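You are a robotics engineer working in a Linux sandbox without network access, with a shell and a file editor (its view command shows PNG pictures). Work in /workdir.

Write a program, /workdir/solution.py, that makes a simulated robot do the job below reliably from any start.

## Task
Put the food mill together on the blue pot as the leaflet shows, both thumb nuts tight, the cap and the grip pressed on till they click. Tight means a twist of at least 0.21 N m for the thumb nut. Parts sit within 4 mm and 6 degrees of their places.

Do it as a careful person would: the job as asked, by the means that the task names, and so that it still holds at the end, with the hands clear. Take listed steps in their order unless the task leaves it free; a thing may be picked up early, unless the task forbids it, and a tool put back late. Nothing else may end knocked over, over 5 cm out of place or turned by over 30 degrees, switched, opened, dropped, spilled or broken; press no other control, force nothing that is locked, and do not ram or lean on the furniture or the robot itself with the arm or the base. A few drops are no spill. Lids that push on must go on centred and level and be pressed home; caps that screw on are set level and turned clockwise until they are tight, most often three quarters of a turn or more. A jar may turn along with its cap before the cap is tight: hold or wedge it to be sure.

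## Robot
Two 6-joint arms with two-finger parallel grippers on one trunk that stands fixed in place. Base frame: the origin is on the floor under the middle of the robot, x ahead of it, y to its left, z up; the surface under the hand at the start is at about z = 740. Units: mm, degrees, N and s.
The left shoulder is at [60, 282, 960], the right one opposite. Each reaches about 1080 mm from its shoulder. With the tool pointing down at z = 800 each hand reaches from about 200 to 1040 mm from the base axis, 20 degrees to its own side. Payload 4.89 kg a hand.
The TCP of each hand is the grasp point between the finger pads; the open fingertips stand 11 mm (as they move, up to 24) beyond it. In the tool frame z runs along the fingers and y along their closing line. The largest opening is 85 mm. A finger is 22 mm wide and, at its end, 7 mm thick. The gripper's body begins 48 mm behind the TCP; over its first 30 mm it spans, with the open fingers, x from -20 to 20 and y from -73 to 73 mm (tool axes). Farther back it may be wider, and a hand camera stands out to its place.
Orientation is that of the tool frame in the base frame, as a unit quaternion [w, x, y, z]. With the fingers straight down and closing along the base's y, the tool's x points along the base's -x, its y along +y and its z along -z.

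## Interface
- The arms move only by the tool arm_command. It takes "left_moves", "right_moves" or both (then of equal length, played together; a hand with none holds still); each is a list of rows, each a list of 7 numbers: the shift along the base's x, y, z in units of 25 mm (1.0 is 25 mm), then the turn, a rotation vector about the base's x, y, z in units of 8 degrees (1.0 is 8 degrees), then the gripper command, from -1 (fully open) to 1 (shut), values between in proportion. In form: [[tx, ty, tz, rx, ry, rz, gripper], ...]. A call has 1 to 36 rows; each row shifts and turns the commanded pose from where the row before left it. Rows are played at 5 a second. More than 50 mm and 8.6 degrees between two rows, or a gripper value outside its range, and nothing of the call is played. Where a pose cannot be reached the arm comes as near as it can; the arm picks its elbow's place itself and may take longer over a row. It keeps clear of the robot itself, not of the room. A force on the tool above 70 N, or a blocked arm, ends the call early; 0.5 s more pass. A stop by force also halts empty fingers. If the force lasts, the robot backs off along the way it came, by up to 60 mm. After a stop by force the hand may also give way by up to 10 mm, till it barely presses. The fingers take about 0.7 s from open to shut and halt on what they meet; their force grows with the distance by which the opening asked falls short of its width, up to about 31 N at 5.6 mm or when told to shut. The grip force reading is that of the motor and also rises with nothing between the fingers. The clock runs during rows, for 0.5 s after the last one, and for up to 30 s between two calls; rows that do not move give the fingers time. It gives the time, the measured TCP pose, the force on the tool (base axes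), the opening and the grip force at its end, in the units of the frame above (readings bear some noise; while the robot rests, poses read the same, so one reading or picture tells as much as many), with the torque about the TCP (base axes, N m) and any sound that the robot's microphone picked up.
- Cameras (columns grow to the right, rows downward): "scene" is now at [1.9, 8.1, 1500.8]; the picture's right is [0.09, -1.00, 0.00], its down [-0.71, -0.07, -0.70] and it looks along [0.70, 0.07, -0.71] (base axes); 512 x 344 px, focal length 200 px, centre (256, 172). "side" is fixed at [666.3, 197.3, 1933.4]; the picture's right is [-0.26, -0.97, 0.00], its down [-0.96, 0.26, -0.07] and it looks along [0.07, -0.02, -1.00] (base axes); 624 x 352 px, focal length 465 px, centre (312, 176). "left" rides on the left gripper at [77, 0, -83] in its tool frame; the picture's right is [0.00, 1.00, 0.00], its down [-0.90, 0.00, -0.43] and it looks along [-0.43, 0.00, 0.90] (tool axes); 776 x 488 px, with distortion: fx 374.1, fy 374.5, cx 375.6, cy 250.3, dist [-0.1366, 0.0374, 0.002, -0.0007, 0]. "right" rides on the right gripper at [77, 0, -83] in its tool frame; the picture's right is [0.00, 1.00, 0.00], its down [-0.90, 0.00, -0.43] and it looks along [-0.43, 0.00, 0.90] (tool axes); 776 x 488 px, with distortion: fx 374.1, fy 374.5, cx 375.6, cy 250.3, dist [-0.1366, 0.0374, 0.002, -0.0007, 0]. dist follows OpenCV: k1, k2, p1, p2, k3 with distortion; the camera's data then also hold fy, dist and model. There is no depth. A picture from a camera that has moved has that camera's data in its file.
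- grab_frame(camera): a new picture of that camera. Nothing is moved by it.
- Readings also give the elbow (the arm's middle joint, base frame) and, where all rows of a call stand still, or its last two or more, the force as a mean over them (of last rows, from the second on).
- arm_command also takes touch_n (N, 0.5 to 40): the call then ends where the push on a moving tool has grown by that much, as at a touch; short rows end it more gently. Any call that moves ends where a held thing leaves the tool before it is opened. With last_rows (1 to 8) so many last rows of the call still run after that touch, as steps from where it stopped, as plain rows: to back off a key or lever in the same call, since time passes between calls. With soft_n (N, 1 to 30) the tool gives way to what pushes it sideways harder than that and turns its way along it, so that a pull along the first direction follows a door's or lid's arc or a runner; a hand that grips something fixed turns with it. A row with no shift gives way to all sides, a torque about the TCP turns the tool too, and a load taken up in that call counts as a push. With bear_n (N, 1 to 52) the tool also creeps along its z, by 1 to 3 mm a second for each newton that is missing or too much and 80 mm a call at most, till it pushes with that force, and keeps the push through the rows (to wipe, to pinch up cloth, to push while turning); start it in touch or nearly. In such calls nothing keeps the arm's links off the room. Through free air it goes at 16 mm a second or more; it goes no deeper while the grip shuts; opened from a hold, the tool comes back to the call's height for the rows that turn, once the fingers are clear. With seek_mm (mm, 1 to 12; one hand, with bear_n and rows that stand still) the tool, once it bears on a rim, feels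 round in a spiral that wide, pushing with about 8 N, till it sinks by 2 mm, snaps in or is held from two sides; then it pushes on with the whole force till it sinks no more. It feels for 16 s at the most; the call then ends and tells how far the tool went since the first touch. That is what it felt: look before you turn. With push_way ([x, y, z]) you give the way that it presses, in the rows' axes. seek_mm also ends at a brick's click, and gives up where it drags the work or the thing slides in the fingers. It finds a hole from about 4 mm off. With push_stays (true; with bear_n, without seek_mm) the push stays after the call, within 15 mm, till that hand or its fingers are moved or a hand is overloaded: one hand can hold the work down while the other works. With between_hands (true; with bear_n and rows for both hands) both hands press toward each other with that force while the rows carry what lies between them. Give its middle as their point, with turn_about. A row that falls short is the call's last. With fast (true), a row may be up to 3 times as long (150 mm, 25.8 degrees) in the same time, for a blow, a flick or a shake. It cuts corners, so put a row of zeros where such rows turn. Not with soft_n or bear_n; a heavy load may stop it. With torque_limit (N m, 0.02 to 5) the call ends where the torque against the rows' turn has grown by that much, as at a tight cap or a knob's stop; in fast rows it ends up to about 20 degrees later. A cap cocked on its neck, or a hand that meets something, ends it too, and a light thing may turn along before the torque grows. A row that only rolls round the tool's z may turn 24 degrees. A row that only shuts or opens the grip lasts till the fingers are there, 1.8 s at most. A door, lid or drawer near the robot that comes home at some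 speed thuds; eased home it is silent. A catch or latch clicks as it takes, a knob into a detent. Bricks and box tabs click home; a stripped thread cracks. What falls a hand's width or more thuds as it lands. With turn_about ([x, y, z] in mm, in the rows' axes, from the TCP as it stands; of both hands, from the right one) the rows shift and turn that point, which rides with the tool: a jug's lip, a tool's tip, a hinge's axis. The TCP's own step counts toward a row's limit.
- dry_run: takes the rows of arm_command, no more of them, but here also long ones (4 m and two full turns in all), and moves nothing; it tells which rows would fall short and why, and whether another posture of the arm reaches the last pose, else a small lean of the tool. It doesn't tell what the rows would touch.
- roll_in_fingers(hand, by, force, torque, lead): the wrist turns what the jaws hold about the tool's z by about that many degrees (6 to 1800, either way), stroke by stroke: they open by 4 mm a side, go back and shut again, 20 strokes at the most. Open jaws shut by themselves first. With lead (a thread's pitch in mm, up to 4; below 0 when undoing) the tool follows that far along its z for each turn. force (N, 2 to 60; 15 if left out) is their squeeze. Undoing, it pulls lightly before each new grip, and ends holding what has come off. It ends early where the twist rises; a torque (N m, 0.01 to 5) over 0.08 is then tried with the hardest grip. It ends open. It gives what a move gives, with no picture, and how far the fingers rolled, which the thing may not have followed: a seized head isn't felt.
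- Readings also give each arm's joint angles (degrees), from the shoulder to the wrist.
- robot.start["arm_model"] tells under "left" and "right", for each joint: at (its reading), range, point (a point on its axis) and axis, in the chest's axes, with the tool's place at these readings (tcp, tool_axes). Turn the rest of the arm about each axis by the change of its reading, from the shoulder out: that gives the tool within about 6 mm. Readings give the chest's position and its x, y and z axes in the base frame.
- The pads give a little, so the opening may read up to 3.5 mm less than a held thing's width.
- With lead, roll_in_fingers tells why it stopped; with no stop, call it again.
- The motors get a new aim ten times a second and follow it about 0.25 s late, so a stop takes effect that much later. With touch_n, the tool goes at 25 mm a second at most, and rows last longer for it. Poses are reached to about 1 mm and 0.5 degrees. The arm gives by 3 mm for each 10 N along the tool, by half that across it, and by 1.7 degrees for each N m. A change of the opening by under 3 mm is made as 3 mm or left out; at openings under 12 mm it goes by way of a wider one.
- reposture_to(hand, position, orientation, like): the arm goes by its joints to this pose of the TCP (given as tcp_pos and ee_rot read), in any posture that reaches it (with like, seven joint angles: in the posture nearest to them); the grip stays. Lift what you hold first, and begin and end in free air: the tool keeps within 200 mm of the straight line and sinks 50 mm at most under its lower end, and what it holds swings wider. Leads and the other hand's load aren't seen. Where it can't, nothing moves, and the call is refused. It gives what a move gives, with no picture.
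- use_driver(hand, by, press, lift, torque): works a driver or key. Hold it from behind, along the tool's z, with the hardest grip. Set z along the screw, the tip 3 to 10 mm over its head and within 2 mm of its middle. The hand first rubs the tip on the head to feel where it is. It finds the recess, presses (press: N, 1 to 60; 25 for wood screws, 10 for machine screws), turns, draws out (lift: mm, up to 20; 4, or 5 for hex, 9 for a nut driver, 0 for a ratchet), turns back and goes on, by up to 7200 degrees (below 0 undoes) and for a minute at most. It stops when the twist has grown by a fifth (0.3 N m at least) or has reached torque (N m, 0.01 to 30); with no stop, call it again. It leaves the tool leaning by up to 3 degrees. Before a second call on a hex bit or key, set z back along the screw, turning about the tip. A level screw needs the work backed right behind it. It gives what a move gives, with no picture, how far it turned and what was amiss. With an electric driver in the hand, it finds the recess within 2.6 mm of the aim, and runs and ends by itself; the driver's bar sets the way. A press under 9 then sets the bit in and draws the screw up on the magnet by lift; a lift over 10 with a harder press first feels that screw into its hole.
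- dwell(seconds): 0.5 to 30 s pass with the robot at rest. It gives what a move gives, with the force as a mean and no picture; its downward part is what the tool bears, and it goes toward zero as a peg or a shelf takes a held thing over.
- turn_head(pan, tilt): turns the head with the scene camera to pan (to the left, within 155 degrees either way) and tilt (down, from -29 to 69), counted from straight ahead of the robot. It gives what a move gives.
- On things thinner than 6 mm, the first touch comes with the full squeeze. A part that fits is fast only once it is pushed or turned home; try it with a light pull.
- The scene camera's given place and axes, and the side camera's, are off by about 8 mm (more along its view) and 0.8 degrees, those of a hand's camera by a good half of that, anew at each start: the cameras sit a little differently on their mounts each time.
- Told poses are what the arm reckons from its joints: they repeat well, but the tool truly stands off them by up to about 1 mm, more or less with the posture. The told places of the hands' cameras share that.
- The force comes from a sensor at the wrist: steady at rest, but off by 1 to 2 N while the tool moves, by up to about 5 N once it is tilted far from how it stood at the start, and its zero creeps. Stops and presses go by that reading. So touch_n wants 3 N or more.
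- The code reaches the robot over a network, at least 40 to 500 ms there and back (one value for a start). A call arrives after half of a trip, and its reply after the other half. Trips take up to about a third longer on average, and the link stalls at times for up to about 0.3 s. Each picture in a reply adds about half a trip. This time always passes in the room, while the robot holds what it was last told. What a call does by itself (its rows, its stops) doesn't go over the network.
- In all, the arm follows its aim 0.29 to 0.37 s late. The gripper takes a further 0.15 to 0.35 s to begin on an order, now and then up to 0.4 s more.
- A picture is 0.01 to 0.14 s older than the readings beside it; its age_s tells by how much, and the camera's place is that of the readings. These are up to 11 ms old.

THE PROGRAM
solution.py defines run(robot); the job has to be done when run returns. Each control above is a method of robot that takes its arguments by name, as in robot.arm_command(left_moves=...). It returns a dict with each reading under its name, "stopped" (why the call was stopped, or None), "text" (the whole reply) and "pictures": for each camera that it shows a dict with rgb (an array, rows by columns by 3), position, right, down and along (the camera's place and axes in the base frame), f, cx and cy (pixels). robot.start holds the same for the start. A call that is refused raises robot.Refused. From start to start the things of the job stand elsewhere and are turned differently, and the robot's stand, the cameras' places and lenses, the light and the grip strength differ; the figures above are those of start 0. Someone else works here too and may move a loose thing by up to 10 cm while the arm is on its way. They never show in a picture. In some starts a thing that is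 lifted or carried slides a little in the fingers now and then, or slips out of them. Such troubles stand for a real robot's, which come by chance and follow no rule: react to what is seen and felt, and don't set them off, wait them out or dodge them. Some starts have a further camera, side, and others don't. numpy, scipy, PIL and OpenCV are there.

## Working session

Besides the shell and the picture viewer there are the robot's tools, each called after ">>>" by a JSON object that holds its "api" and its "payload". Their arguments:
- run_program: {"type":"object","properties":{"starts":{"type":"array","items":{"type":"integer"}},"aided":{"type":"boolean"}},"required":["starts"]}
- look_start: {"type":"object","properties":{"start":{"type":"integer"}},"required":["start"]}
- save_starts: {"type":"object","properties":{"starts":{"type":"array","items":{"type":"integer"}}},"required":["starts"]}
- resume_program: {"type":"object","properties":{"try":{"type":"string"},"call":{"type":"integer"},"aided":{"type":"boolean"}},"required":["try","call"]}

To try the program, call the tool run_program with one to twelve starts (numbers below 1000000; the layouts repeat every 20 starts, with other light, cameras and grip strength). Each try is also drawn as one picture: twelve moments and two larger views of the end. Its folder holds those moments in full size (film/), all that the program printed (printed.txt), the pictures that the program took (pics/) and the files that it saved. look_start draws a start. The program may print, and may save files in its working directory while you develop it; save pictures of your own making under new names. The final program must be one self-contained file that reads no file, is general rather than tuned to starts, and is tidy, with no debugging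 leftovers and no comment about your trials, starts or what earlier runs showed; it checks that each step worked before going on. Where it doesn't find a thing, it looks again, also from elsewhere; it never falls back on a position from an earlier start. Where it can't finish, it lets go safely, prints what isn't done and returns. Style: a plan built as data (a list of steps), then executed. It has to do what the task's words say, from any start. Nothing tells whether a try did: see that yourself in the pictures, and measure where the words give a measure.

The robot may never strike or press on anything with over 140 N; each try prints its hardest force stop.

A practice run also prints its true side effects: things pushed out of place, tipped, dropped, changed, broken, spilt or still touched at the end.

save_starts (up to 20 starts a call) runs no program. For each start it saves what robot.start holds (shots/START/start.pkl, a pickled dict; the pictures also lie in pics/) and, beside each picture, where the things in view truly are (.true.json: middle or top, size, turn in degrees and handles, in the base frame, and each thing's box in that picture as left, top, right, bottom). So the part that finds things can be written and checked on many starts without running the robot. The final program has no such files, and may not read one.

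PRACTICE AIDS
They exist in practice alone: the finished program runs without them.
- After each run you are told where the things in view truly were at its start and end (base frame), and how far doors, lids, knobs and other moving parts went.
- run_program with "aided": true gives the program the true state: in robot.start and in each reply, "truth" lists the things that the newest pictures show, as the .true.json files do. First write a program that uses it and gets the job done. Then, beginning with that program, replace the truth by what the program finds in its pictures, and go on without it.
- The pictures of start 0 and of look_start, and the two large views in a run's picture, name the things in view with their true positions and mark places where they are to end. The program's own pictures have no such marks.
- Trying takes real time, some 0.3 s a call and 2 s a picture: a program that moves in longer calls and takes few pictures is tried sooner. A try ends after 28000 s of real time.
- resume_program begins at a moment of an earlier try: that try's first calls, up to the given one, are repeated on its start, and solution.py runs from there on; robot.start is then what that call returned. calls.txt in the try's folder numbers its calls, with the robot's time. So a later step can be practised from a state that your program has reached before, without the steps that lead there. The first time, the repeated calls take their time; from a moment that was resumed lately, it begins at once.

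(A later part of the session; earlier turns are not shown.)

>>> {"api": "run_program", "payload": {"starts": [9012,9013,9014,9015,9016,9017,9018,9019,9020,9024,9028,9029], "aided": false}}

```text
start 9012: the program ran to its end; ended at 1186 s after 315 calls; force stops 0; side effects: none; picture: runs/025_start9012/film.png
truly, at the start (base frame, mm): blue enamel pot middle [875.0, 236.0, 783.0], turned -100.0 degrees; food mill bowl middle [841.0, 593.0, 790.0], turned -52.0 degrees; sieve disc middle [909.0, -5.0, 751.0], turned 170.0 degrees; spiral sweeper middle [861.0, -221.0, 798.0], turned 11.0 degrees; coil spring middle [646.0, 175.0, 754.0], turned 127.0 degrees; white collar middle [688.0, 348.0, 746.0], turned -38.0 degrees; cross bar middle [751.0, -89.0, 748.0], turned -87.0 degrees; red crank middle [663.0, -44.0, 758.0], turned 154.0 degrees; thumb nut middle [698.0, 277.0, 748.0], turned 156.0 degrees; thumb nut middle [723.0, 181.0, 748.0], turned 21.0 degrees; wooden grip middle [618.0, 64.0, 754.0], turned 167.0 degrees; red cap middle [725.0, 73.0, 749.0], turned 21.0 degrees
truly, at the end (base frame, mm): blue enamel pot middle [873.0, 235.0, 783.0], turned -100.0 degrees; food mill bowl middle [829.0, 243.0, 840.0], turned -100.0 degrees; sieve disc middle [874.0, 235.0, 804.0], turned -109.0 degrees; spiral sweeper middle [874.0, 235.0, 854.0], turned -99.0 degrees; coil spring middle [875.0, 235.0, 843.0], turned 151.0 degrees; white collar middle [874.0, 235.0, 863.0], turned -16.0 degrees; cross bar middle [874.0, 236.0, 877.0], turned 80.0 degrees; red crank middle [869.0, 200.0, 902.0], turned -100.0 degrees; thumb nut middle [855.0, 127.0, 888.0], turned -174.0 degrees; thumb nut middle [893.0, 344.0, 888.0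], turned -66.0 degrees; wooden grip middle [863.0, 165.0, 916.0], turned 143.0 degrees; red cap middle [875.0, 235.0, 911.0], turned 41.0 degrees
The food mill is put together.

start 9013: the program ran to its end; ended at 1036 s after 278 calls; force stops 0; side effects: none; picture: runs/025_start9013/film.png
truly, at the start (base frame, mm): blue enamel pot middle [796.0, 301.0, 783.0], turned -96.0 degrees; food mill bowl middle [836.0, 639.0, 790.0], turned 167.0 degrees; sieve disc middle [863.0, 51.0, 752.0], turned -104.0 degrees; spiral sweeper middle [886.0, -120.0, 798.0], turned -12.0 degrees; coil spring middle [576.0, 381.0, 754.0], turned 133.0 degrees; white collar middle [659.0, 205.0, 746.0], turned 22.0 degrees; cross bar middle [694.0, 0.0, 748.0], turned -78.0 degrees; red crank middle [580.0, 44.0, 758.0], turned 0.0 degrees; thumb nut middle [641.0, 498.0, 748.0], turned 21.0 degrees; thumb nut middle [619.0, -92.0, 748.0], turned 8.0 degrees; wooden grip middle [590.0, 215.0, 754.0], turned -74.0 degrees; red cap middle [665.0, 411.0, 749.0], turned 10.0 degrees
truly, at the end (base frame, mm): blue enamel pot middle [796.0, 302.0, 783.0], turned -96.0 degrees; food mill bowl middle [751.0, 307.0, 840.0], turned -96.0 degrees; sieve disc middle [796.0, 303.0, 804.0], turned -81.0 degrees; spiral sweeper middle [797.0, 303.0, 854.0], turned -96.0 degrees; coil spring middle [796.0, 304.0, 843.0], turned 127.0 degrees; white collar middle [797.0, 304.0, 863.0], turned 47.0 degrees; cross bar middle [796.0, 303.0, 877.0], turned 84.0 degrees; red crank middle [792.0, 268.0, 902.0], turned -97.0 degrees; thumb nut middle [784.0, 193.0, 888.0], turned -39.0 degrees; thumb nut middle [808.0, 411.0, 888.0], turned 44.0 degrees; wooden grip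 middle [788.0, 233.0, 917.0], turned 177.0 degrees; red cap middle [797.0, 304.0, 911.0], turned 2.0 degrees
The food mill is put together.

start 9014: the program ran to its end; ended at 1052 s after 291 calls; force stops 0; side effects: none; picture: runs/025_start9014/film.png
truly, at the start (base frame, mm): blue enamel pot middle [794.0, 219.0, 783.0], turned -90.0 degrees; food mill bowl middle [786.0, 552.0, 790.0], turned 116.0 degrees; sieve disc middle [825.0, -3.0, 752.0], turned -78.0 degrees; spiral sweeper middle [812.0, -178.0, 798.0], turned 34.0 degrees; coil spring middle [573.0, 403.0, 754.0], turned -127.0 degrees; white collar middle [661.0, 317.0, 746.0], turned 79.0 degrees; cross bar middle [660.0, -124.0, 748.0], turned -77.0 degrees; red crank middle [574.0, -226.0, 758.0], turned 76.0 degrees; thumb nut middle [660.0, 119.0, 748.0], turned 130.0 degrees; thumb nut middle [598.0, 110.0, 748.0], turned -142.0 degrees; wooden grip middle [574.0, -113.0, 754.0], turned -159.0 degrees; red cap middle [966.0, 217.0, 749.0], turned -110.0 degrees
truly, at the end (base frame, mm): blue enamel pot middle [793.0, 218.0, 783.0], turned -89.0 degrees; food mill bowl middle [748.0, 217.0, 840.0], turned -89.0 degrees; sieve disc middle [793.0, 218.0, 804.0], turned -45.0 degrees; spiral sweeper middle [793.0, 218.0, 854.0], turned -87.0 degrees; coil spring middle [792.0, 218.0, 843.0], turned -153.0 degrees; white collar middle [793.0, 218.0, 863.0], turned 54.0 degrees; cross bar middle [793.0, 218.0, 877.0], turned -89.0 degrees; red crank middle [796.0, 182.0, 902.0], turned -87.0 degrees; thumb nut middle [796.0, 108.0, 888.0], turned 109.0 degrees; thumb nut middle [790.0, 328.0, 888.0], turned -132.0 degrees; wooden grip middle [798.0, 146.0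, 916.0], turned -110.0 degrees; red cap middle [793.0, 217.0, 911.0], turned -79.0 degrees
The food mill is put together.

start 9015: the program ran to its end; ended at 1239 s after 348 calls; force stops 0; side effects: none; picture: runs/025_start9015/film.png
truly, at the start (base frame, mm): blue enamel pot middle [807.0, 100.0, 783.0], turned -87.0 degrees; food mill bowl middle [802.0, 443.0, 790.0], turned -177.0 degrees; sieve disc middle [800.0, -162.0, 752.0], turned -100.0 degrees; spiral sweeper middle [851.0, -365.0, 798.0], turned -10.0 degrees; coil spring middle [697.0, -95.0, 754.0], turned -124.0 degrees; white collar middle [599.0, -207.0, 746.0], turned 87.0 degrees; cross bar middle [696.0, -376.0, 748.0], turned 105.0 degrees; red crank middle [610.0, -81.0, 758.0], turned -90.0 degrees; thumb nut middle [618.0, 49.0, 748.0], turned -163.0 degrees; thumb nut middle [672.0, -22.0, 748.0], turned 105.0 degrees; wooden grip middle [664.0, -163.0, 754.0], turned -158.0 degrees; red cap middle [533.0, 118.0, 749.0], turned -144.0 degrees
truly, at the end (base frame, mm): blue enamel pot middle [807.0, 101.0, 783.0], turned -87.0 degrees; food mill bowl middle [762.0, 98.0, 840.0], turned -87.0 degrees; sieve disc middle [808.0, 101.0, 804.0], turned -129.0 degrees; spiral sweeper middle [808.0, 101.0, 854.0], turned -86.0 degrees; coil spring middle [809.0, 101.0, 843.0], turned -120.0 degrees; white collar middle [808.0, 101.0, 863.0], turned 123.0 degrees; cross bar middle [808.0, 101.0, 877.0], turned 93.0 degrees; red crank middle [811.0, 65.0, 902.0], turned -86.0 degrees; thumb nut middle [801.0, 211.0, 888.0], turned -85.0 degrees; thumb nut middle [814.0, -9.0, 888.0], turned 88.0 degrees; wooden grip middle [813.0, 30.0, 917.0], turned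 -168.0 degrees; red cap middle [808.0, 101.0, 911.0], turned -139.0 degrees
At place disc: the fingers missed the disc.
The food mill is put together.

start 9016: the program ran to its end; ended at 1147 s after 332 calls; force stops 0; side effects: none; picture: runs/025_start9016/film.png
truly, at the start (base frame, mm): blue enamel pot middle [807.0, 175.0, 783.0], turned -83.0 degrees; food mill bowl middle [752.0, 552.0, 790.0], turned 160.0 degrees; sieve disc middle [870.0, -89.0, 752.0], turned -120.0 degrees; spiral sweeper middle [886.0, -263.0, 798.0], turned -88.0 degrees; coil spring middle [640.0, 215.0, 754.0], turned -60.0 degrees; white collar middle [561.0, 241.0, 746.0], turned -125.0 degrees; cross bar middle [715.0, -140.0, 748.0], turned -99.0 degrees; red crank middle [605.0, -266.0, 758.0], turned 115.0 degrees; thumb nut middle [618.0, 287.0, 748.0], turned 146.0 degrees; thumb nut middle [588.0, -22.0, 748.0], turned -179.0 degrees; wooden grip middle [686.0, -338.0, 754.0], turned -114.0 degrees; red cap middle [640.0, -34.0, 749.0], turned 123.0 degrees
truly, at the end (base frame, mm): blue enamel pot middle [809.0, 171.0, 783.0], turned -85.0 degrees; food mill bowl middle [763.0, 167.0, 840.0], turned -84.0 degrees; sieve disc middle [808.0, 172.0, 804.0], turned 39.0 degrees; spiral sweeper middle [809.0, 172.0, 854.0], turned -81.0 degrees; coil spring middle [809.0, 173.0, 843.0], turned 2.0 degrees; white collar middle [808.0, 172.0, 863.0], turned -118.0 degrees; cross bar middle [809.0, 171.0, 877.0], turned -84.0 degrees; red crank middle [815.0, 137.0, 902.0], turned -80.0 degrees; thumb nut middle [819.0, 62.0, 888.0], turned 103.0 degrees; thumb nut middle [798.0, 281.0, 888.0], turned -175.0 degrees; wooden grip middle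 [821.0, 102.0, 917.0], turned -56.0 degrees; red cap middle [809.0, 172.0, 911.0], turned 132.0 degrees
The food mill is put together.

start 9017: the program ran to its end; ended at 1281 s after 382 calls; force stops 0; side effects: none; picture: runs/025_start9017/film.png
truly, at the start (base frame, mm): blue enamel pot middle [900.0, 149.0, 783.0], turned 86.0 degrees; food mill bowl middle [929.0, 485.0, 790.0], turned -91.0 degrees; sieve disc middle [910.0, -77.0, 752.0], turned -92.0 degrees; spiral sweeper middle [932.0, -228.0, 798.0], turned 0.0 degrees; coil spring middle [733.0, 399.0, 754.0], turned 123.0 degrees; white collar middle [759.0, -35.0, 746.0], turned 102.0 degrees; cross bar middle [774.0, -211.0, 748.0], turned 99.0 degrees; red crank middle [658.0, -42.0, 758.0], turned 102.0 degrees; thumb nut middle [725.0, 158.0, 748.0], turned 12.0 degrees; thumb nut middle [671.0, 139.0, 748.0], turned 13.0 degrees; wooden grip middle [744.0, 57.0, 755.0], turned 50.0 degrees; red cap middle [721.0, 210.0, 749.0], turned -86.0 degrees
truly, at the end (base frame, mm): blue enamel pot middle [871.0, 165.0, 783.0], turned 73.0 degrees; food mill bowl middle [828.0, 177.0, 840.0], turned -107.0 degrees; sieve disc middle [871.0, 165.0, 804.0], turned 13.0 degrees; spiral sweeper middle [871.0, 165.0, 854.0], turned -107.0 degrees; coil spring middle [872.0, 165.0, 843.0], turned 111.0 degrees; white collar middle [871.0, 165.0, 863.0], turned 115.0 degrees; cross bar middle [872.0, 164.0, 877.0], turned -107.0 degrees; red crank middle [861.0, 131.0, 902.0], turned -107.0 degrees; thumb nut middle [903.0, 270.0, 888.0], turned 36.0 degrees; thumb nut middle [840.0, 59.0, 888.0], turned -56.0 degrees; wooden grip middle [850.0, 97.0, 917.0], turned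 -168.0 degrees; red cap middle [871.0, 165.0, 911.0], turned 22.0 degrees
At place grip: the grip is not where it was.
The food mill is put together.

start 9018: the program ran to its end; ended at 1298 s after 379 calls; force stops 0; side effects: none; picture: runs/025_start9018/film.png
truly, at the start (base frame, mm): blue enamel pot middle [904.0, 142.0, 783.0], turned -84.0 degrees; food mill bowl middle [1015.0, 457.0, 790.0], turned 0.0 degrees; sieve disc middle [936.0, -100.0, 752.0], turned -111.0 degrees; spiral sweeper middle [934.0, -309.0, 798.0], turned 110.0 degrees; coil spring middle [735.0, 164.0, 754.0], turned 145.0 degrees; white collar middle [688.0, -106.0, 746.0], turned 166.0 degrees; cross bar middle [807.0, -206.0, 748.0], turned -89.0 degrees; red crank middle [728.0, -183.0, 758.0], turned 145.0 degrees; thumb nut middle [693.0, -13.0, 748.0], turned -157.0 degrees; thumb nut middle [775.0, 326.0, 748.0], turned 15.0 degrees; wooden grip middle [675.0, -282.0, 754.0], turned 148.0 degrees; red cap middle [758.0, -66.0, 749.0], turned 6.0 degrees
truly, at the end (base frame, mm): blue enamel pot middle [864.0, 152.0, 783.0], turned -104.0 degrees; food mill bowl middle [820.0, 163.0, 840.0], turned -104.0 degrees; sieve disc middle [864.0, 152.0, 804.0], turned -122.0 degrees; spiral sweeper middle [864.0, 151.0, 854.0], turned -103.0 degrees; coil spring middle [863.0, 151.0, 843.0], turned -7.0 degrees; white collar middle [863.0, 152.0, 863.0], turned -176.0 degrees; cross bar middle [864.0, 151.0, 877.0], turned 76.0 degrees; red crank middle [856.0, 117.0, 902.0], turned -103.0 degrees; thumb nut middle [891.0, 258.0, 888.0], turned -164.0 degrees; thumb nut middle [836.0, 45.0, 888.0], turned -7.0 degrees; wooden grip middle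 [848.0, 82.0, 916.0], turned -157.0 degrees; red cap middle [864.0, 151.0, 911.0], turned 23.0 degrees
At make_room: the spring slipped out of the fingers.
At place bar: the fingers met something at the bar.
At place bar: the bar is not where it was.
The food mill is put together.

start 9019: the program ran to its end; ended at 1173 s after 302 calls; force stops 0; side effects: none; picture: runs/025_start9019/film.png
truly, at the start (base frame, mm): blue enamel pot middle [796.0, 217.0, 783.0], turned -89.0 degrees; food mill bowl middle [865.0, 605.0, 790.0], turned 130.0 degrees; sieve disc middle [854.0, -14.0, 752.0], turned -84.0 degrees; spiral sweeper middle [876.0, -177.0, 798.0], turned 172.0 degrees; coil spring middle [696.0, 379.0, 754.0], turned -170.0 degrees; white collar middle [590.0, 125.0, 746.0], turned -44.0 degrees; cross bar middle [719.0, -90.0, 748.0], turned -96.0 degrees; red crank middle [633.0, 15.0, 758.0], turned 100.0 degrees; thumb nut middle [665.0, 189.0, 748.0], turned 156.0 degrees; thumb nut middle [624.0, -97.0, 748.0], turned 10.0 degrees; wooden grip middle [577.0, 254.0, 754.0], turned -170.0 degrees; red cap middle [569.0, -175.0, 749.0], turned -121.0 degrees
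truly, at the end (base frame, mm): blue enamel pot middle [796.0, 216.0, 783.0], turned -88.0 degrees; food mill bowl middle [750.0, 214.0, 840.0], turned -88.0 degrees; sieve disc middle [795.0, 215.0, 804.0], turned -80.0 degrees; spiral sweeper middle [795.0, 215.0, 854.0], turned -88.0 degrees; coil spring middle [794.0, 214.0, 843.0], turned 161.0 degrees; white collar middle [795.0, 215.0, 863.0], turned -3.0 degrees; cross bar middle [795.0, 215.0, 877.0], turned -87.0 degrees; red crank middle [797.0, 179.0, 902.0], turned -87.0 degrees; thumb nut middle [791.0, 325.0, 888.0], turned 180.0 degrees; thumb nut middle [800.0, 106.0, 888.0], turned 25.0 degrees; wooden grip middle [799.0, 144.0, 916.0], turned 180.0 degrees; red cap middle [795.0, 215.0, 911.0], turned -87.0 degrees
The food mill is put together.

start 9020: the program ran to its end; ended at 1138 s after 314 calls; force stops 0; side effects: none; picture: runs/025_start9020/film.png
truly, at the start (base frame, mm): blue enamel pot middle [799.0, 226.0, 783.0], turned -90.0 degrees; food mill bowl middle [873.0, 611.0, 790.0], turned 29.0 degrees; sieve disc middle [830.0, -1.0, 751.0], turned -82.0 degrees; spiral sweeper middle [827.0, -183.0, 798.0], turned -63.0 degrees; coil spring middle [574.0, 88.0, 754.0], turned 18.0 degrees; white collar middle [653.0, 494.0, 746.0], turned -92.0 degrees; cross bar middle [692.0, -80.0, 748.0], turned -82.0 degrees; red crank middle [592.0, -15.0, 758.0], turned 146.0 degrees; thumb nut middle [611.0, 275.0, 748.0], turned 115.0 degrees; thumb nut middle [628.0, 337.0, 748.0], turned -24.0 degrees; wooden grip middle [576.0, -175.0, 755.0], turned 13.0 degrees; red cap middle [558.0, -102.0, 749.0], turned -36.0 degrees
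truly, at the end (base frame, mm): blue enamel pot middle [799.0, 227.0, 783.0], turned -89.0 degrees; food mill bowl middle [753.0, 226.0, 840.0], turned -90.0 degrees; sieve disc middle [799.0, 226.0, 804.0], turned -51.0 degrees; spiral sweeper middle [798.0, 227.0, 854.0], turned -90.0 degrees; coil spring middle [798.0, 226.0, 843.0], turned 49.0 degrees; white collar middle [799.0, 227.0, 863.0], turned -121.0 degrees; cross bar middle [799.0, 227.0, 877.0], turned -90.0 degrees; red crank middle [799.0, 191.0, 902.0], turned -90.0 degrees; thumb nut middle [799.0, 117.0, 888.0], turned 67.0 degrees; thumb nut middle [798.0, 336.0, 888.0], turned -45.0 degrees; wooden grip middle [798.0, 156.0, 917.0], turned -128.0 degrees; red cap middle [799.0, 227.0, 911.0], turned -6.0 degrees
At place sweeper: the sweeper is not where it was.
The food mill is put together.

start 9024: the program ran to its end; ended at 1212 s after 340 calls; force stops 0; side effects: none; picture: runs/025_start9024/film.png
truly, at the start (base frame, mm): blue enamel pot middle [888.0, 183.0, 783.0], turned 86.0 degrees; food mill bowl middle [778.0, 556.0, 790.0], turned 129.0 degrees; sieve disc middle [908.0, -54.0, 751.0], turned -2.0 degrees; spiral sweeper middle [893.0, -197.0, 798.0], turned -97.0 degrees; coil spring middle [735.0, 175.0, 754.0], turned 170.0 degrees; white collar middle [635.0, 158.0, 746.0], turned 180.0 degrees; cross bar middle [694.0, -180.0, 748.0], turned -63.0 degrees; red crank middle [691.0, 54.0, 758.0], turned 87.0 degrees; thumb nut middle [741.0, 260.0, 748.0], turned 81.0 degrees; thumb nut middle [580.0, -64.0, 748.0], turned -8.0 degrees; wooden grip middle [891.0, -370.0, 755.0], turned -66.0 degrees; red cap middle [623.0, 18.0, 749.0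], turned 85.0 degrees
truly, at the end (base frame, mm): blue enamel pot middle [873.0, 192.0, 783.0], turned 82.0 degrees; food mill bowl middle [828.0, 199.0, 840.0], turned -98.0 degrees; sieve disc middle [873.0, 193.0, 804.0], turned -160.0 degrees; spiral sweeper middle [873.0, 194.0, 854.0], turned -98.0 degrees; coil spring middle [873.0, 194.0, 843.0], turned 131.0 degrees; white collar middle [873.0, 193.0, 863.0], turned 173.0 degrees; cross bar middle [873.0, 193.0, 877.0], turned 82.0 degrees; red crank middle [868.0, 158.0, 902.0], turned -98.0 degrees; thumb nut middle [889.0, 301.0, 888.0], turned 57.0 degrees; thumb nut middle [858.0, 84.0, 888.0], turned -5.0 degrees; wooden grip middle [863.0, 123.0, 916.0], turned -159.0 degrees; red cap middle [873.0, 194.0, 911.0], turned 107.0 degrees
The food mill is put together.

start 9028: the program ran to its end; ended at 1201 s after 352 calls; force stops 0; side effects: none; picture: runs/025_start9028/film.png
truly, at the start (base frame, mm): blue enamel pot middle [908.0, 145.0, 783.0], turned -91.0 degrees; food mill bowl middle [913.0, 504.0, 790.0], turned 55.0 degrees; sieve disc middle [1003.0, -78.0, 752.0], turned -90.0 degrees; spiral sweeper middle [976.0, -235.0, 798.0], turned 65.0 degrees; coil spring middle [700.0, 159.0, 754.0], turned -97.0 degrees; white collar middle [778.0, 184.0, 746.0], turned 125.0 degrees; cross bar middle [737.0, -95.0, 748.0], turned -80.0 degrees; red crank middle [660.0, 86.0, 758.0], turned 92.0 degrees; thumb nut middle [736.0, 251.0, 748.0], turned -117.0 degrees; thumb nut middle [655.0, -109.0, 748.0], turned -2.0 degrees; wooden grip middle [758.0, 63.0, 754.0], turned -109.0 degrees; red cap middle [832.0, -147.0, 749.0], turned 51.0 degrees
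truly, at the end (base frame, mm): blue enamel pot middle [881.0, 169.0, 783.0], turned -108.0 degrees; food mill bowl middle [838.0, 182.0, 840.0], turned -107.0 degrees; sieve disc middle [882.0, 170.0, 804.0], turned -42.0 degrees; spiral sweeper middle [882.0, 169.0, 854.0], turned -107.0 degrees; coil spring middle [881.0, 169.0, 843.0], turned -116.0 degrees; white collar middle [882.0, 169.0, 863.0], turned 138.0 degrees; cross bar middle [882.0, 168.0, 877.0], turned 73.0 degrees; red crank middle [872.0, 135.0, 902.0], turned -107.0 degrees; thumb nut middle [914.0, 274.0, 888.0], turned -147.0 degrees; thumb nut middle [849.0, 64.0, 888.0], turned -13.0 degrees; wooden grip middle [862.0, 101.0, 917.0], turned -166.0 degrees; red cap middle [882.0, 169.0, 911.0], turned 64.0 degrees
The food mill is put together.

start 9029: the program ran to its end; ended at 1135 s after 324 calls; force stops 0; side effects: none; picture: runs/025_start9029/film.png
truly, at the start (base frame, mm): blue enamel pot middle [796.0, 279.0, 783.0], turned -86.0 degrees; food mill bowl middle [852.0, 630.0, 790.0], turned 42.0 degrees; sieve disc middle [821.0, 59.0, 752.0], turned -92.0 degrees; spiral sweeper middle [828.0, -211.0, 798.0], turned -75.0 degrees; coil spring middle [680.0, 108.0, 754.0], turned -162.0 degrees; white collar middle [641.0, 249.0, 746.0], turned 56.0 degrees; cross bar middle [591.0, -61.0, 748.0], turned 94.0 degrees; red crank middle [789.0, -54.0, 758.0], turned 152.0 degrees; thumb nut middle [647.0, 321.0, 748.0], turned -154.0 degrees; thumb nut middle [660.0, 159.0, 748.0], turned -166.0 degrees; wooden grip middle [928.0, -43.0, 755.0], turned 34.0 degrees; red cap middle [585.0, 314.0, 749.0], turned -19.0 degrees
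truly, at the end (base frame, mm): blue enamel pot middle [794.0, 279.0, 783.0], turned -86.0 degrees; food mill bowl middle [749.0, 275.0, 840.0], turned -85.0 degrees; sieve disc middle [793.0, 279.0, 804.0], turned -91.0 degrees; spiral sweeper middle [793.0, 278.0, 854.0], turned -86.0 degrees; coil spring middle [792.0, 278.0, 843.0], turned -126.0 degrees; white collar middle [793.0, 278.0, 863.0], turned 30.0 degrees; cross bar middle [794.0, 278.0, 877.0], turned 94.0 degrees; red crank middle [795.0, 242.0, 902.0], turned -86.0 degrees; thumb nut middle [785.0, 388.0, 888.0], turned -85.0 degrees; thumb nut middle [803.0, 169.0, 888.0], turned 170.0 degrees; wooden grip middle [798.0, 207.0, 916.0], turned -177.0 degrees; red cap middle [793.0, 277.0, 911.0], turned -14.0 degrees
The food mill is put together.
```

```bash
cd /workdir; cat > /tmp/e25.txt <<'E'
9012 873 235 -100  829 243 840 -100  874 235 804 0  874 235 854 -99  875 235 843 0  874 235 863 0  874 236 877 80  869 200 902 -100  855 127 888 0  893 344 888 0  863 165 916 0  875 235 911 0
9013 796 302 -96  751 307 840 -96  796 303 804 0  797 303 854 -96  796 304 843 0  797 304 863 0  796 303 877 84  792 268 902 -97  784 193 888 0  808 411 888 0  788 233 917 0  797 304 911 0
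9014 793 218 -89  748 217 840 -89  793 218 804 0  793 218 854 -87  792 218 843 0  793 218 863 0  793 218 877 -89  796 182 902 -87  796 108 888 0  790 328 888 0  798 146 916 0  793 217 911 0
9015 807 101 -87  762 98 840 -87  808 101 804 0  808 101 854 -86  809 101 843 0  808 101 863 0  808 101 877 93  811 65 902 -86  801 211 888 0  814 -9 888 0  813 30 917 0  808 101 911 0
9016 809 171 -85  763 167 840 -84  808 172 804 0  809 172 854 -81  809 173 843 0  808 172 863 0  809 171 877 -84  815 137 902 -80  819 62 888 0  798 281 888 0  821 102 917 0  809 172 911 0
9017 871 165 73  828 177 840 -107  871 165 804 0  871 165 854 -107  872 165 843 0  871 165 863 0  872 164 877 -107  861 131 902 -107  903 270 888 0  840 59 888 0  850 97 917 0  871 165 911 0
9018 864 152 -104  820 163 840 -104  864 152 804 0  864 151 854 -103  863 151 843 0  863 152 863 0  864 151 877 76  856 117 902 -103  891 258 888 0  836 45 888 0  848 82 916 0  864 151 911 0
9019 796 216 -88  750 214 840 -88  795 215 804 0  795 215 854 -88  794 214 843 0  795 215 863 0  795 215 877 -87  797 179 902 -87  791 325 888 0  800 106 888 0  799 144 916 0  795 215 911 0
9020 799 227 -89  753 226 840 -90  799 226 804 0  798 227 854 -90  798 226 843 0  799 227 863 0  799 227 877 -90  799 191 902 -90  799 117 888 0  798 336 888 0  798 156 917 0  799 227 911 0
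9024 873 192 82  828 199 840 -98  873 193 804 0  873 194 854 -98  873 194 843 0  873 193 863 0  873 193 877 82  868 158 902 -98  889 301 888 0  858 84 888 0  863 123 916 0  873 194 911 0
9028 881 169 -108  838 182 840 -107  882 170 804 0  882 169 854 -107  881 169 843 0  882 169 863 0  882 168 877 73  872 135 902 -107  914 274 888 0  849 64 888 0  862 101 917 0  882 169 911 0
9029 794 279 -86  749 275 840 -85  793 279 804 0  793 278 854 -86  792 278 843 0  793 278 863 0  794 278 877 94  795 242 902 -86  785 388 888 0  803 169 888 0  798 207 916 0  793 277 911 0
E
python3 dev/endchk.py /tmp/e25.txt; ls runs/025_start9016 runs/025_start9016/film; tail -5 runs/025_start9016/calls.txt | cut -c1-250
```

```text
9012 worst vs pot frame: grip 2.5 mm; sweeper 1 deg bowl 0.4 disc 1.0 swee 1.0 spri 2.0 coll 1.0 bar 1.4 cran 2.1 grip 2.5 cap 2.0 nut0 1.1 nut1 1.1
9013 worst vs pot frame: collar 2.2 mm; crank -1 deg bowl 0.4 disc 1.0 swee 1.4 spri 2.0 coll 2.2 bar 1.0 cran 0.9 grip 1.0 cap 2.2 nut0 0.6 nut1 0.6
9014 worst vs pot frame: grip 4.3 mm; sweeper 2 deg bowl 0.2 disc 0.0 swee 0.0 spri 1.0 coll 0.0 bar 0.0 cran 2.6 grip 4.3 cap 1.0 nut0 1.1 nut1 1.1
9015 worst vs pot frame: grip 2.6 mm; sweeper 1 deg bowl 0.6 disc 1.0 swee 1.0 spri 2.0 coll 1.0 bar 1.0 cran 2.4 grip 2.6 cap 1.0 nut0 0.3 nut1 1.3
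9016 worst vs pot frame: grip 6.0 mm; crank 5 deg bowl 1.2 disc 1.4 swee 1.0 spri 2.0 coll 1.4 bar 0.0 cran 3.1 grip 6.0 cap 1.0 nut0 0.7 nut1 1.5
9017 worst vs pot frame: bar 1.4 mm; bowl 0 deg bowl 1.2 disc 0.0 swee 0.0 spri 1.0 coll 0.0 bar 1.4 cran 0.6 grip 1.3 cap 0.0 nut0 0.3 nut1 1.4
9018 worst vs pot frame: grip 2.3 mm; sweeper 1 deg bowl 0.4 disc 0.0 swee 1.0 spri 1.4 coll 1.0 bar 1.0 cran 1.1 grip 2.3 cap 1.0 nut0 0.8 nut1 1.4
9019 worst vs pot frame: spring 2.8 mm; bar 1 deg bowl 1.1 disc 1.4 swee 1.4 spri 2.8 coll 1.4 bar 1.4 cran 2.0 grip 2.2 cap 1.4 nut0 1.5 nut1 0.2
9020 worst vs pot frame: grip 2.5 mm; bowl -1 deg bowl 1.0 disc 1.0 swee 1.0 spri 1.4 coll 0.0 bar 0.0 cran 1.2 grip 2.5 cap 0.0 nut0 1.9 nut1 1.3
9024 worst vs pot frame: sweeper 2.0 mm; bowl 0 deg bowl 0.9 disc 1.0 swee 2.0 spri 2.0 coll 1.0 bar 1.0 cran 0.7 grip 0.6 cap 2.0 nut0 0.7 nut1 1.0
9028 worst vs pot frame: grip 3.0 mm; bowl 1 deg bowl 0.9 disc 1.4 swee 1.0 spri 0.0 coll 1.0 bar 1.4 cran 2.0 grip 3.0 cap 1.0 nut0 1.1 nut1 2.0
9029 worst vs pot frame: crank 2.5 mm; bowl 1 deg bowl 0.9 disc 1.0 swee 1.4 spri 2.2 coll 1.4 bar 1.0 cran 2.5 grip 2.4 cap 2.2 nut0 1.5 nut1 1.4
runs/025_start9016:
calls.txt
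film
film.png
pics
printed.txt
solution.py

runs/025_start9016/film:
00_0s.png
01_24s.png
02_82s.png
03_117s.png
04_166s.png
05_215s.png
06_274s.png
07_350s.png
08_433s.png
09_733s.png
10_934s.png
11_1147s.png
328 1136.3 s grab_frame
329 1139.9 s arm_command
330 1139.9 s grab_frame
331 1146.0 s arm_command
332 1146.9 s arm_command
```

View /workdir/runs/025_start9016/film.png

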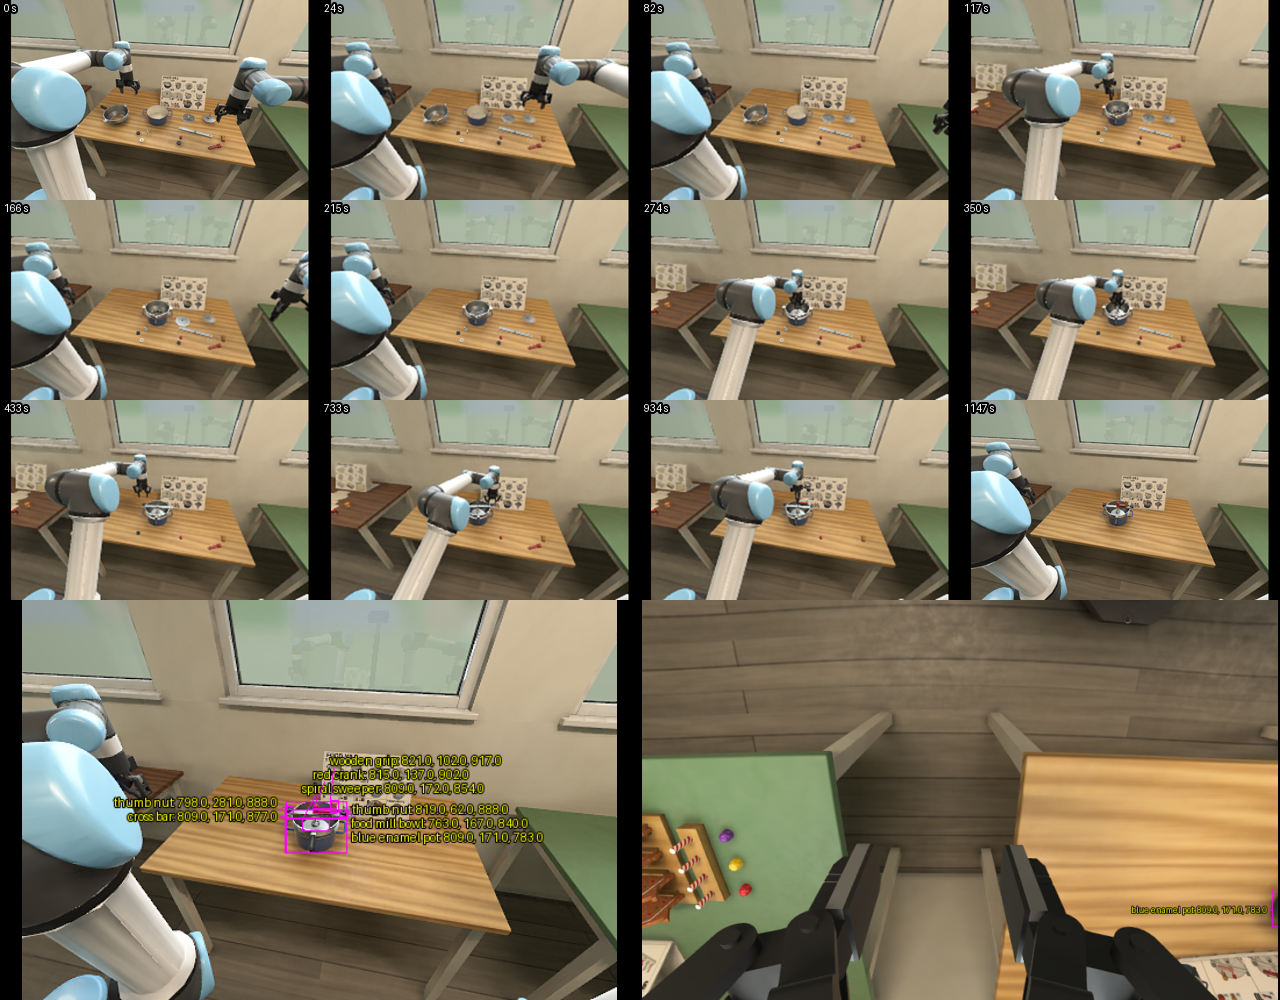

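```bash
cd /workdir; export OMP_NUM_THREADS=1 OPENBLAS_NUM_THREADS=1; ls runs/025_start9016/pics | grep png | tr '\n' ' '; cat dev/dv.py | head -30; sed -n '255,332p' runs/025_start9016/calls.txt | tr '\n' ';'
```

```text
000_left.png 000_right.png 000_scene.png 000_side.png 003_left.png 006_left.png 008_left.png 011_left.png 015_right.png 017_right.png 019_right.png 022_right.png 025_right.png 041_left.png 048_left.png 056_left.png 058_left.png 063_right.png 078_left.png 084_left.png 091_left.png 093_left.png 097_right.png 110_left.png 116_left.png 123_left.png 125_left.png 128_left.png 133_left.png 141_left.png 143_left.png 146_left.png 151_left.png 158_left.png 160_left.png 163_left.png 168_left.png 175_left.png 177_left.png 179_left.png 185_left.png 191_left.png 193_left.png 196_left.png 207_left.png 209_left.png 211_left.png 216_left.png 225_left.png 227_left.png 229_left.png 239_left.png 242_left.png 244_left.png 246_left.png 248_left.png 256_left.png 258_left.png 260_left.png 263_left.png 265_left.png 273_left.png 275_left.png 277_left.png 282_left.png 289_left.png 291_left.png 294_right.png 307_left.png 312_left.png 322_left.png 325_left.png 334_left.png 339_left.png 345_left.png 347_left.png 357_left.png 359_left.png 361_left.png 369_left.png 371_left.png 373_left.png 375_left.png import json, glob, numpy as np, cv2
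from PIL import Image
from scipy.spatial.transform import Rotation as Rot
def load(path):
    path=path.replace('.png','')
    d=json.load(open(path+'.json'))
    for k in ('position','right','down','along','dist'):
        if k in d: d[k]=np.array(d[k],float)
    d['rgb']=np.array(Image.open(path+'.png').convert('RGB'))
    d['path']=path
    return d
def KD(p): return np.array([[p['f'],0,p['cx']],[0,p.get('fy',p['f']),p['cy']],[0,0,1.]]), p.get('dist',np.zeros(5))
def pose(p,fix=np.zeros(6)):
    A=np.array([p['right'],p['down'],p['along']]).T
    u,_,vt=np.linalg.svd(A); A=u@vt
    return A@Rot.from_rotvec(np.radians(fix[3:6])).as_matrix(), p['position']+A@fix[:3]
def proj(p,P,fix=np.zeros(6)):
    A,e=pose(p,fix); X=(np.asarray(P,float)-e)@A
    x=X[...,0]/X[...,2]; y=X[...,1]/X[...,2]; K,d=KD(p); r2=x*x+y*y
    s=1+d[0]*r2+d[1]*r2*r2
    xd=x*s+2*d[2]*x*y+d[3]*(r2+2*x*x); yd=y*s+d[2]*(r2+2*y*y)+2*d[3]*x*y
    return np.stack([xd*K[0,0]+K[0,2],yd*K[1,1]+K[1,2]],-1)
def rays(p,uv,fix=np.zeros(6)):
    K,d=KD(p); n=cv2.undistortPointsIter(np.asarray(uv,float).reshape(-1,1,2),K,d,None,None,(3,30,1e-9))[:,0]
    A,e=pose(p,fix); r=np.c_[n,np.ones(len(n))]@A.T
    return e,r/np.linalg.norm(r,axis=1)[:,None]
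def rect(p,o,ax,ay,xr,yr,s,fix=np.zeros(6),grid=10):
    xs=np.arange(xr[0],xr[1],1/s); ys=np.arange(yr[1],yr[0],-1/s)
    P=np.asarray(o,float)+xs[None,:,None]*np.asarray(ax)+ys[:,None,None]*np.asarray(ay)
    uv=proj(p,P,fix).astype(np.float32)
255 968.0 s arm_command;256 972.1 s arm_command;257 973.6 s arm_command;258 975.4 s arm_command;259 977.1 s arm_command;260 978.7 s arm_command;261 985.0 s arm_command;262 992.9 s arm_command;263 993.9 s arm_command;264 994.0 s grab_frame;265 995.0 s arm_command;266 998.0 s arm_command;267 999.7 s arm_command;268 1006.1 s arm_command;269 1006.2 s grab_frame;270 1007.9 s arm_command;271 1009.8 s arm_command;272 1022.2 s arm_command;273 1023.4 s arm_command;274 1029.2 s arm_command;275 1030.2 s arm_command;276 1032.3 s arm_command;277 1033.9 s arm_command;278 1036.2 s arm_command;279 1036.3 s grab_frame;280 1040.1 s arm_command;281 1040.2 s grab_frame;282 1042.8 s arm_command;283 1044.3 s arm_command;284 1046.6 s arm_command;285 1048.4 s arm_command;286 1050.3 s arm_command;287 1052.2 s arm_command;288 1053.8 s arm_command;289 1057.9 s arm_command;290 1057.9 s grab_frame;291 1058.9 s arm_command;292 1061.7 s arm_command;293 1063.6 s arm_command;294 1068.8 s arm_command;295 1068.8 s grab_frame;296 1070.4 s arm_command;297 1073.3 s arm_command;298 1075.0 s arm_command;299 1076.6 s arm_command;300 1079.7 s arm_command;301 1079.8 s grab_frame;302 1083.6 s arm_command;303 1083.6 s grab_frame;304 1086.5 s arm_command;305 1087.8 s arm_command;306 1090.0 s arm_command;307 1091.9 s arm_command;308 1093.7 s arm_command;309 1095.8 s arm_command;310 1097.4 s arm_command;311 1100.7 s arm_command;312 1100.8 s grab_frame;313 1106.2 s arm_command;314 1106.3 s grab_frame;315 1112.3 s arm_command;316 1112.4 s grab_frame;317 1113.4 s arm_command;318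 1116.4 s arm_command;319 1118.3 s arm_command;320 1119.7 s arm_command;321 1121.8 s arm_command;322 1123.5 s arm_command;323 1125.3 s arm_command;324 1125.4 s grab_frame;325 1131.0 s arm_command;326 1131.0 s grab_frame;327 1136.2 s arm_command;328 1136.3 s grab_frame;329 1139.9 s arm_command;330 1139.9 s grab_frame;331 1146.0 s arm_command;332 1146.9 s arm_command;
```

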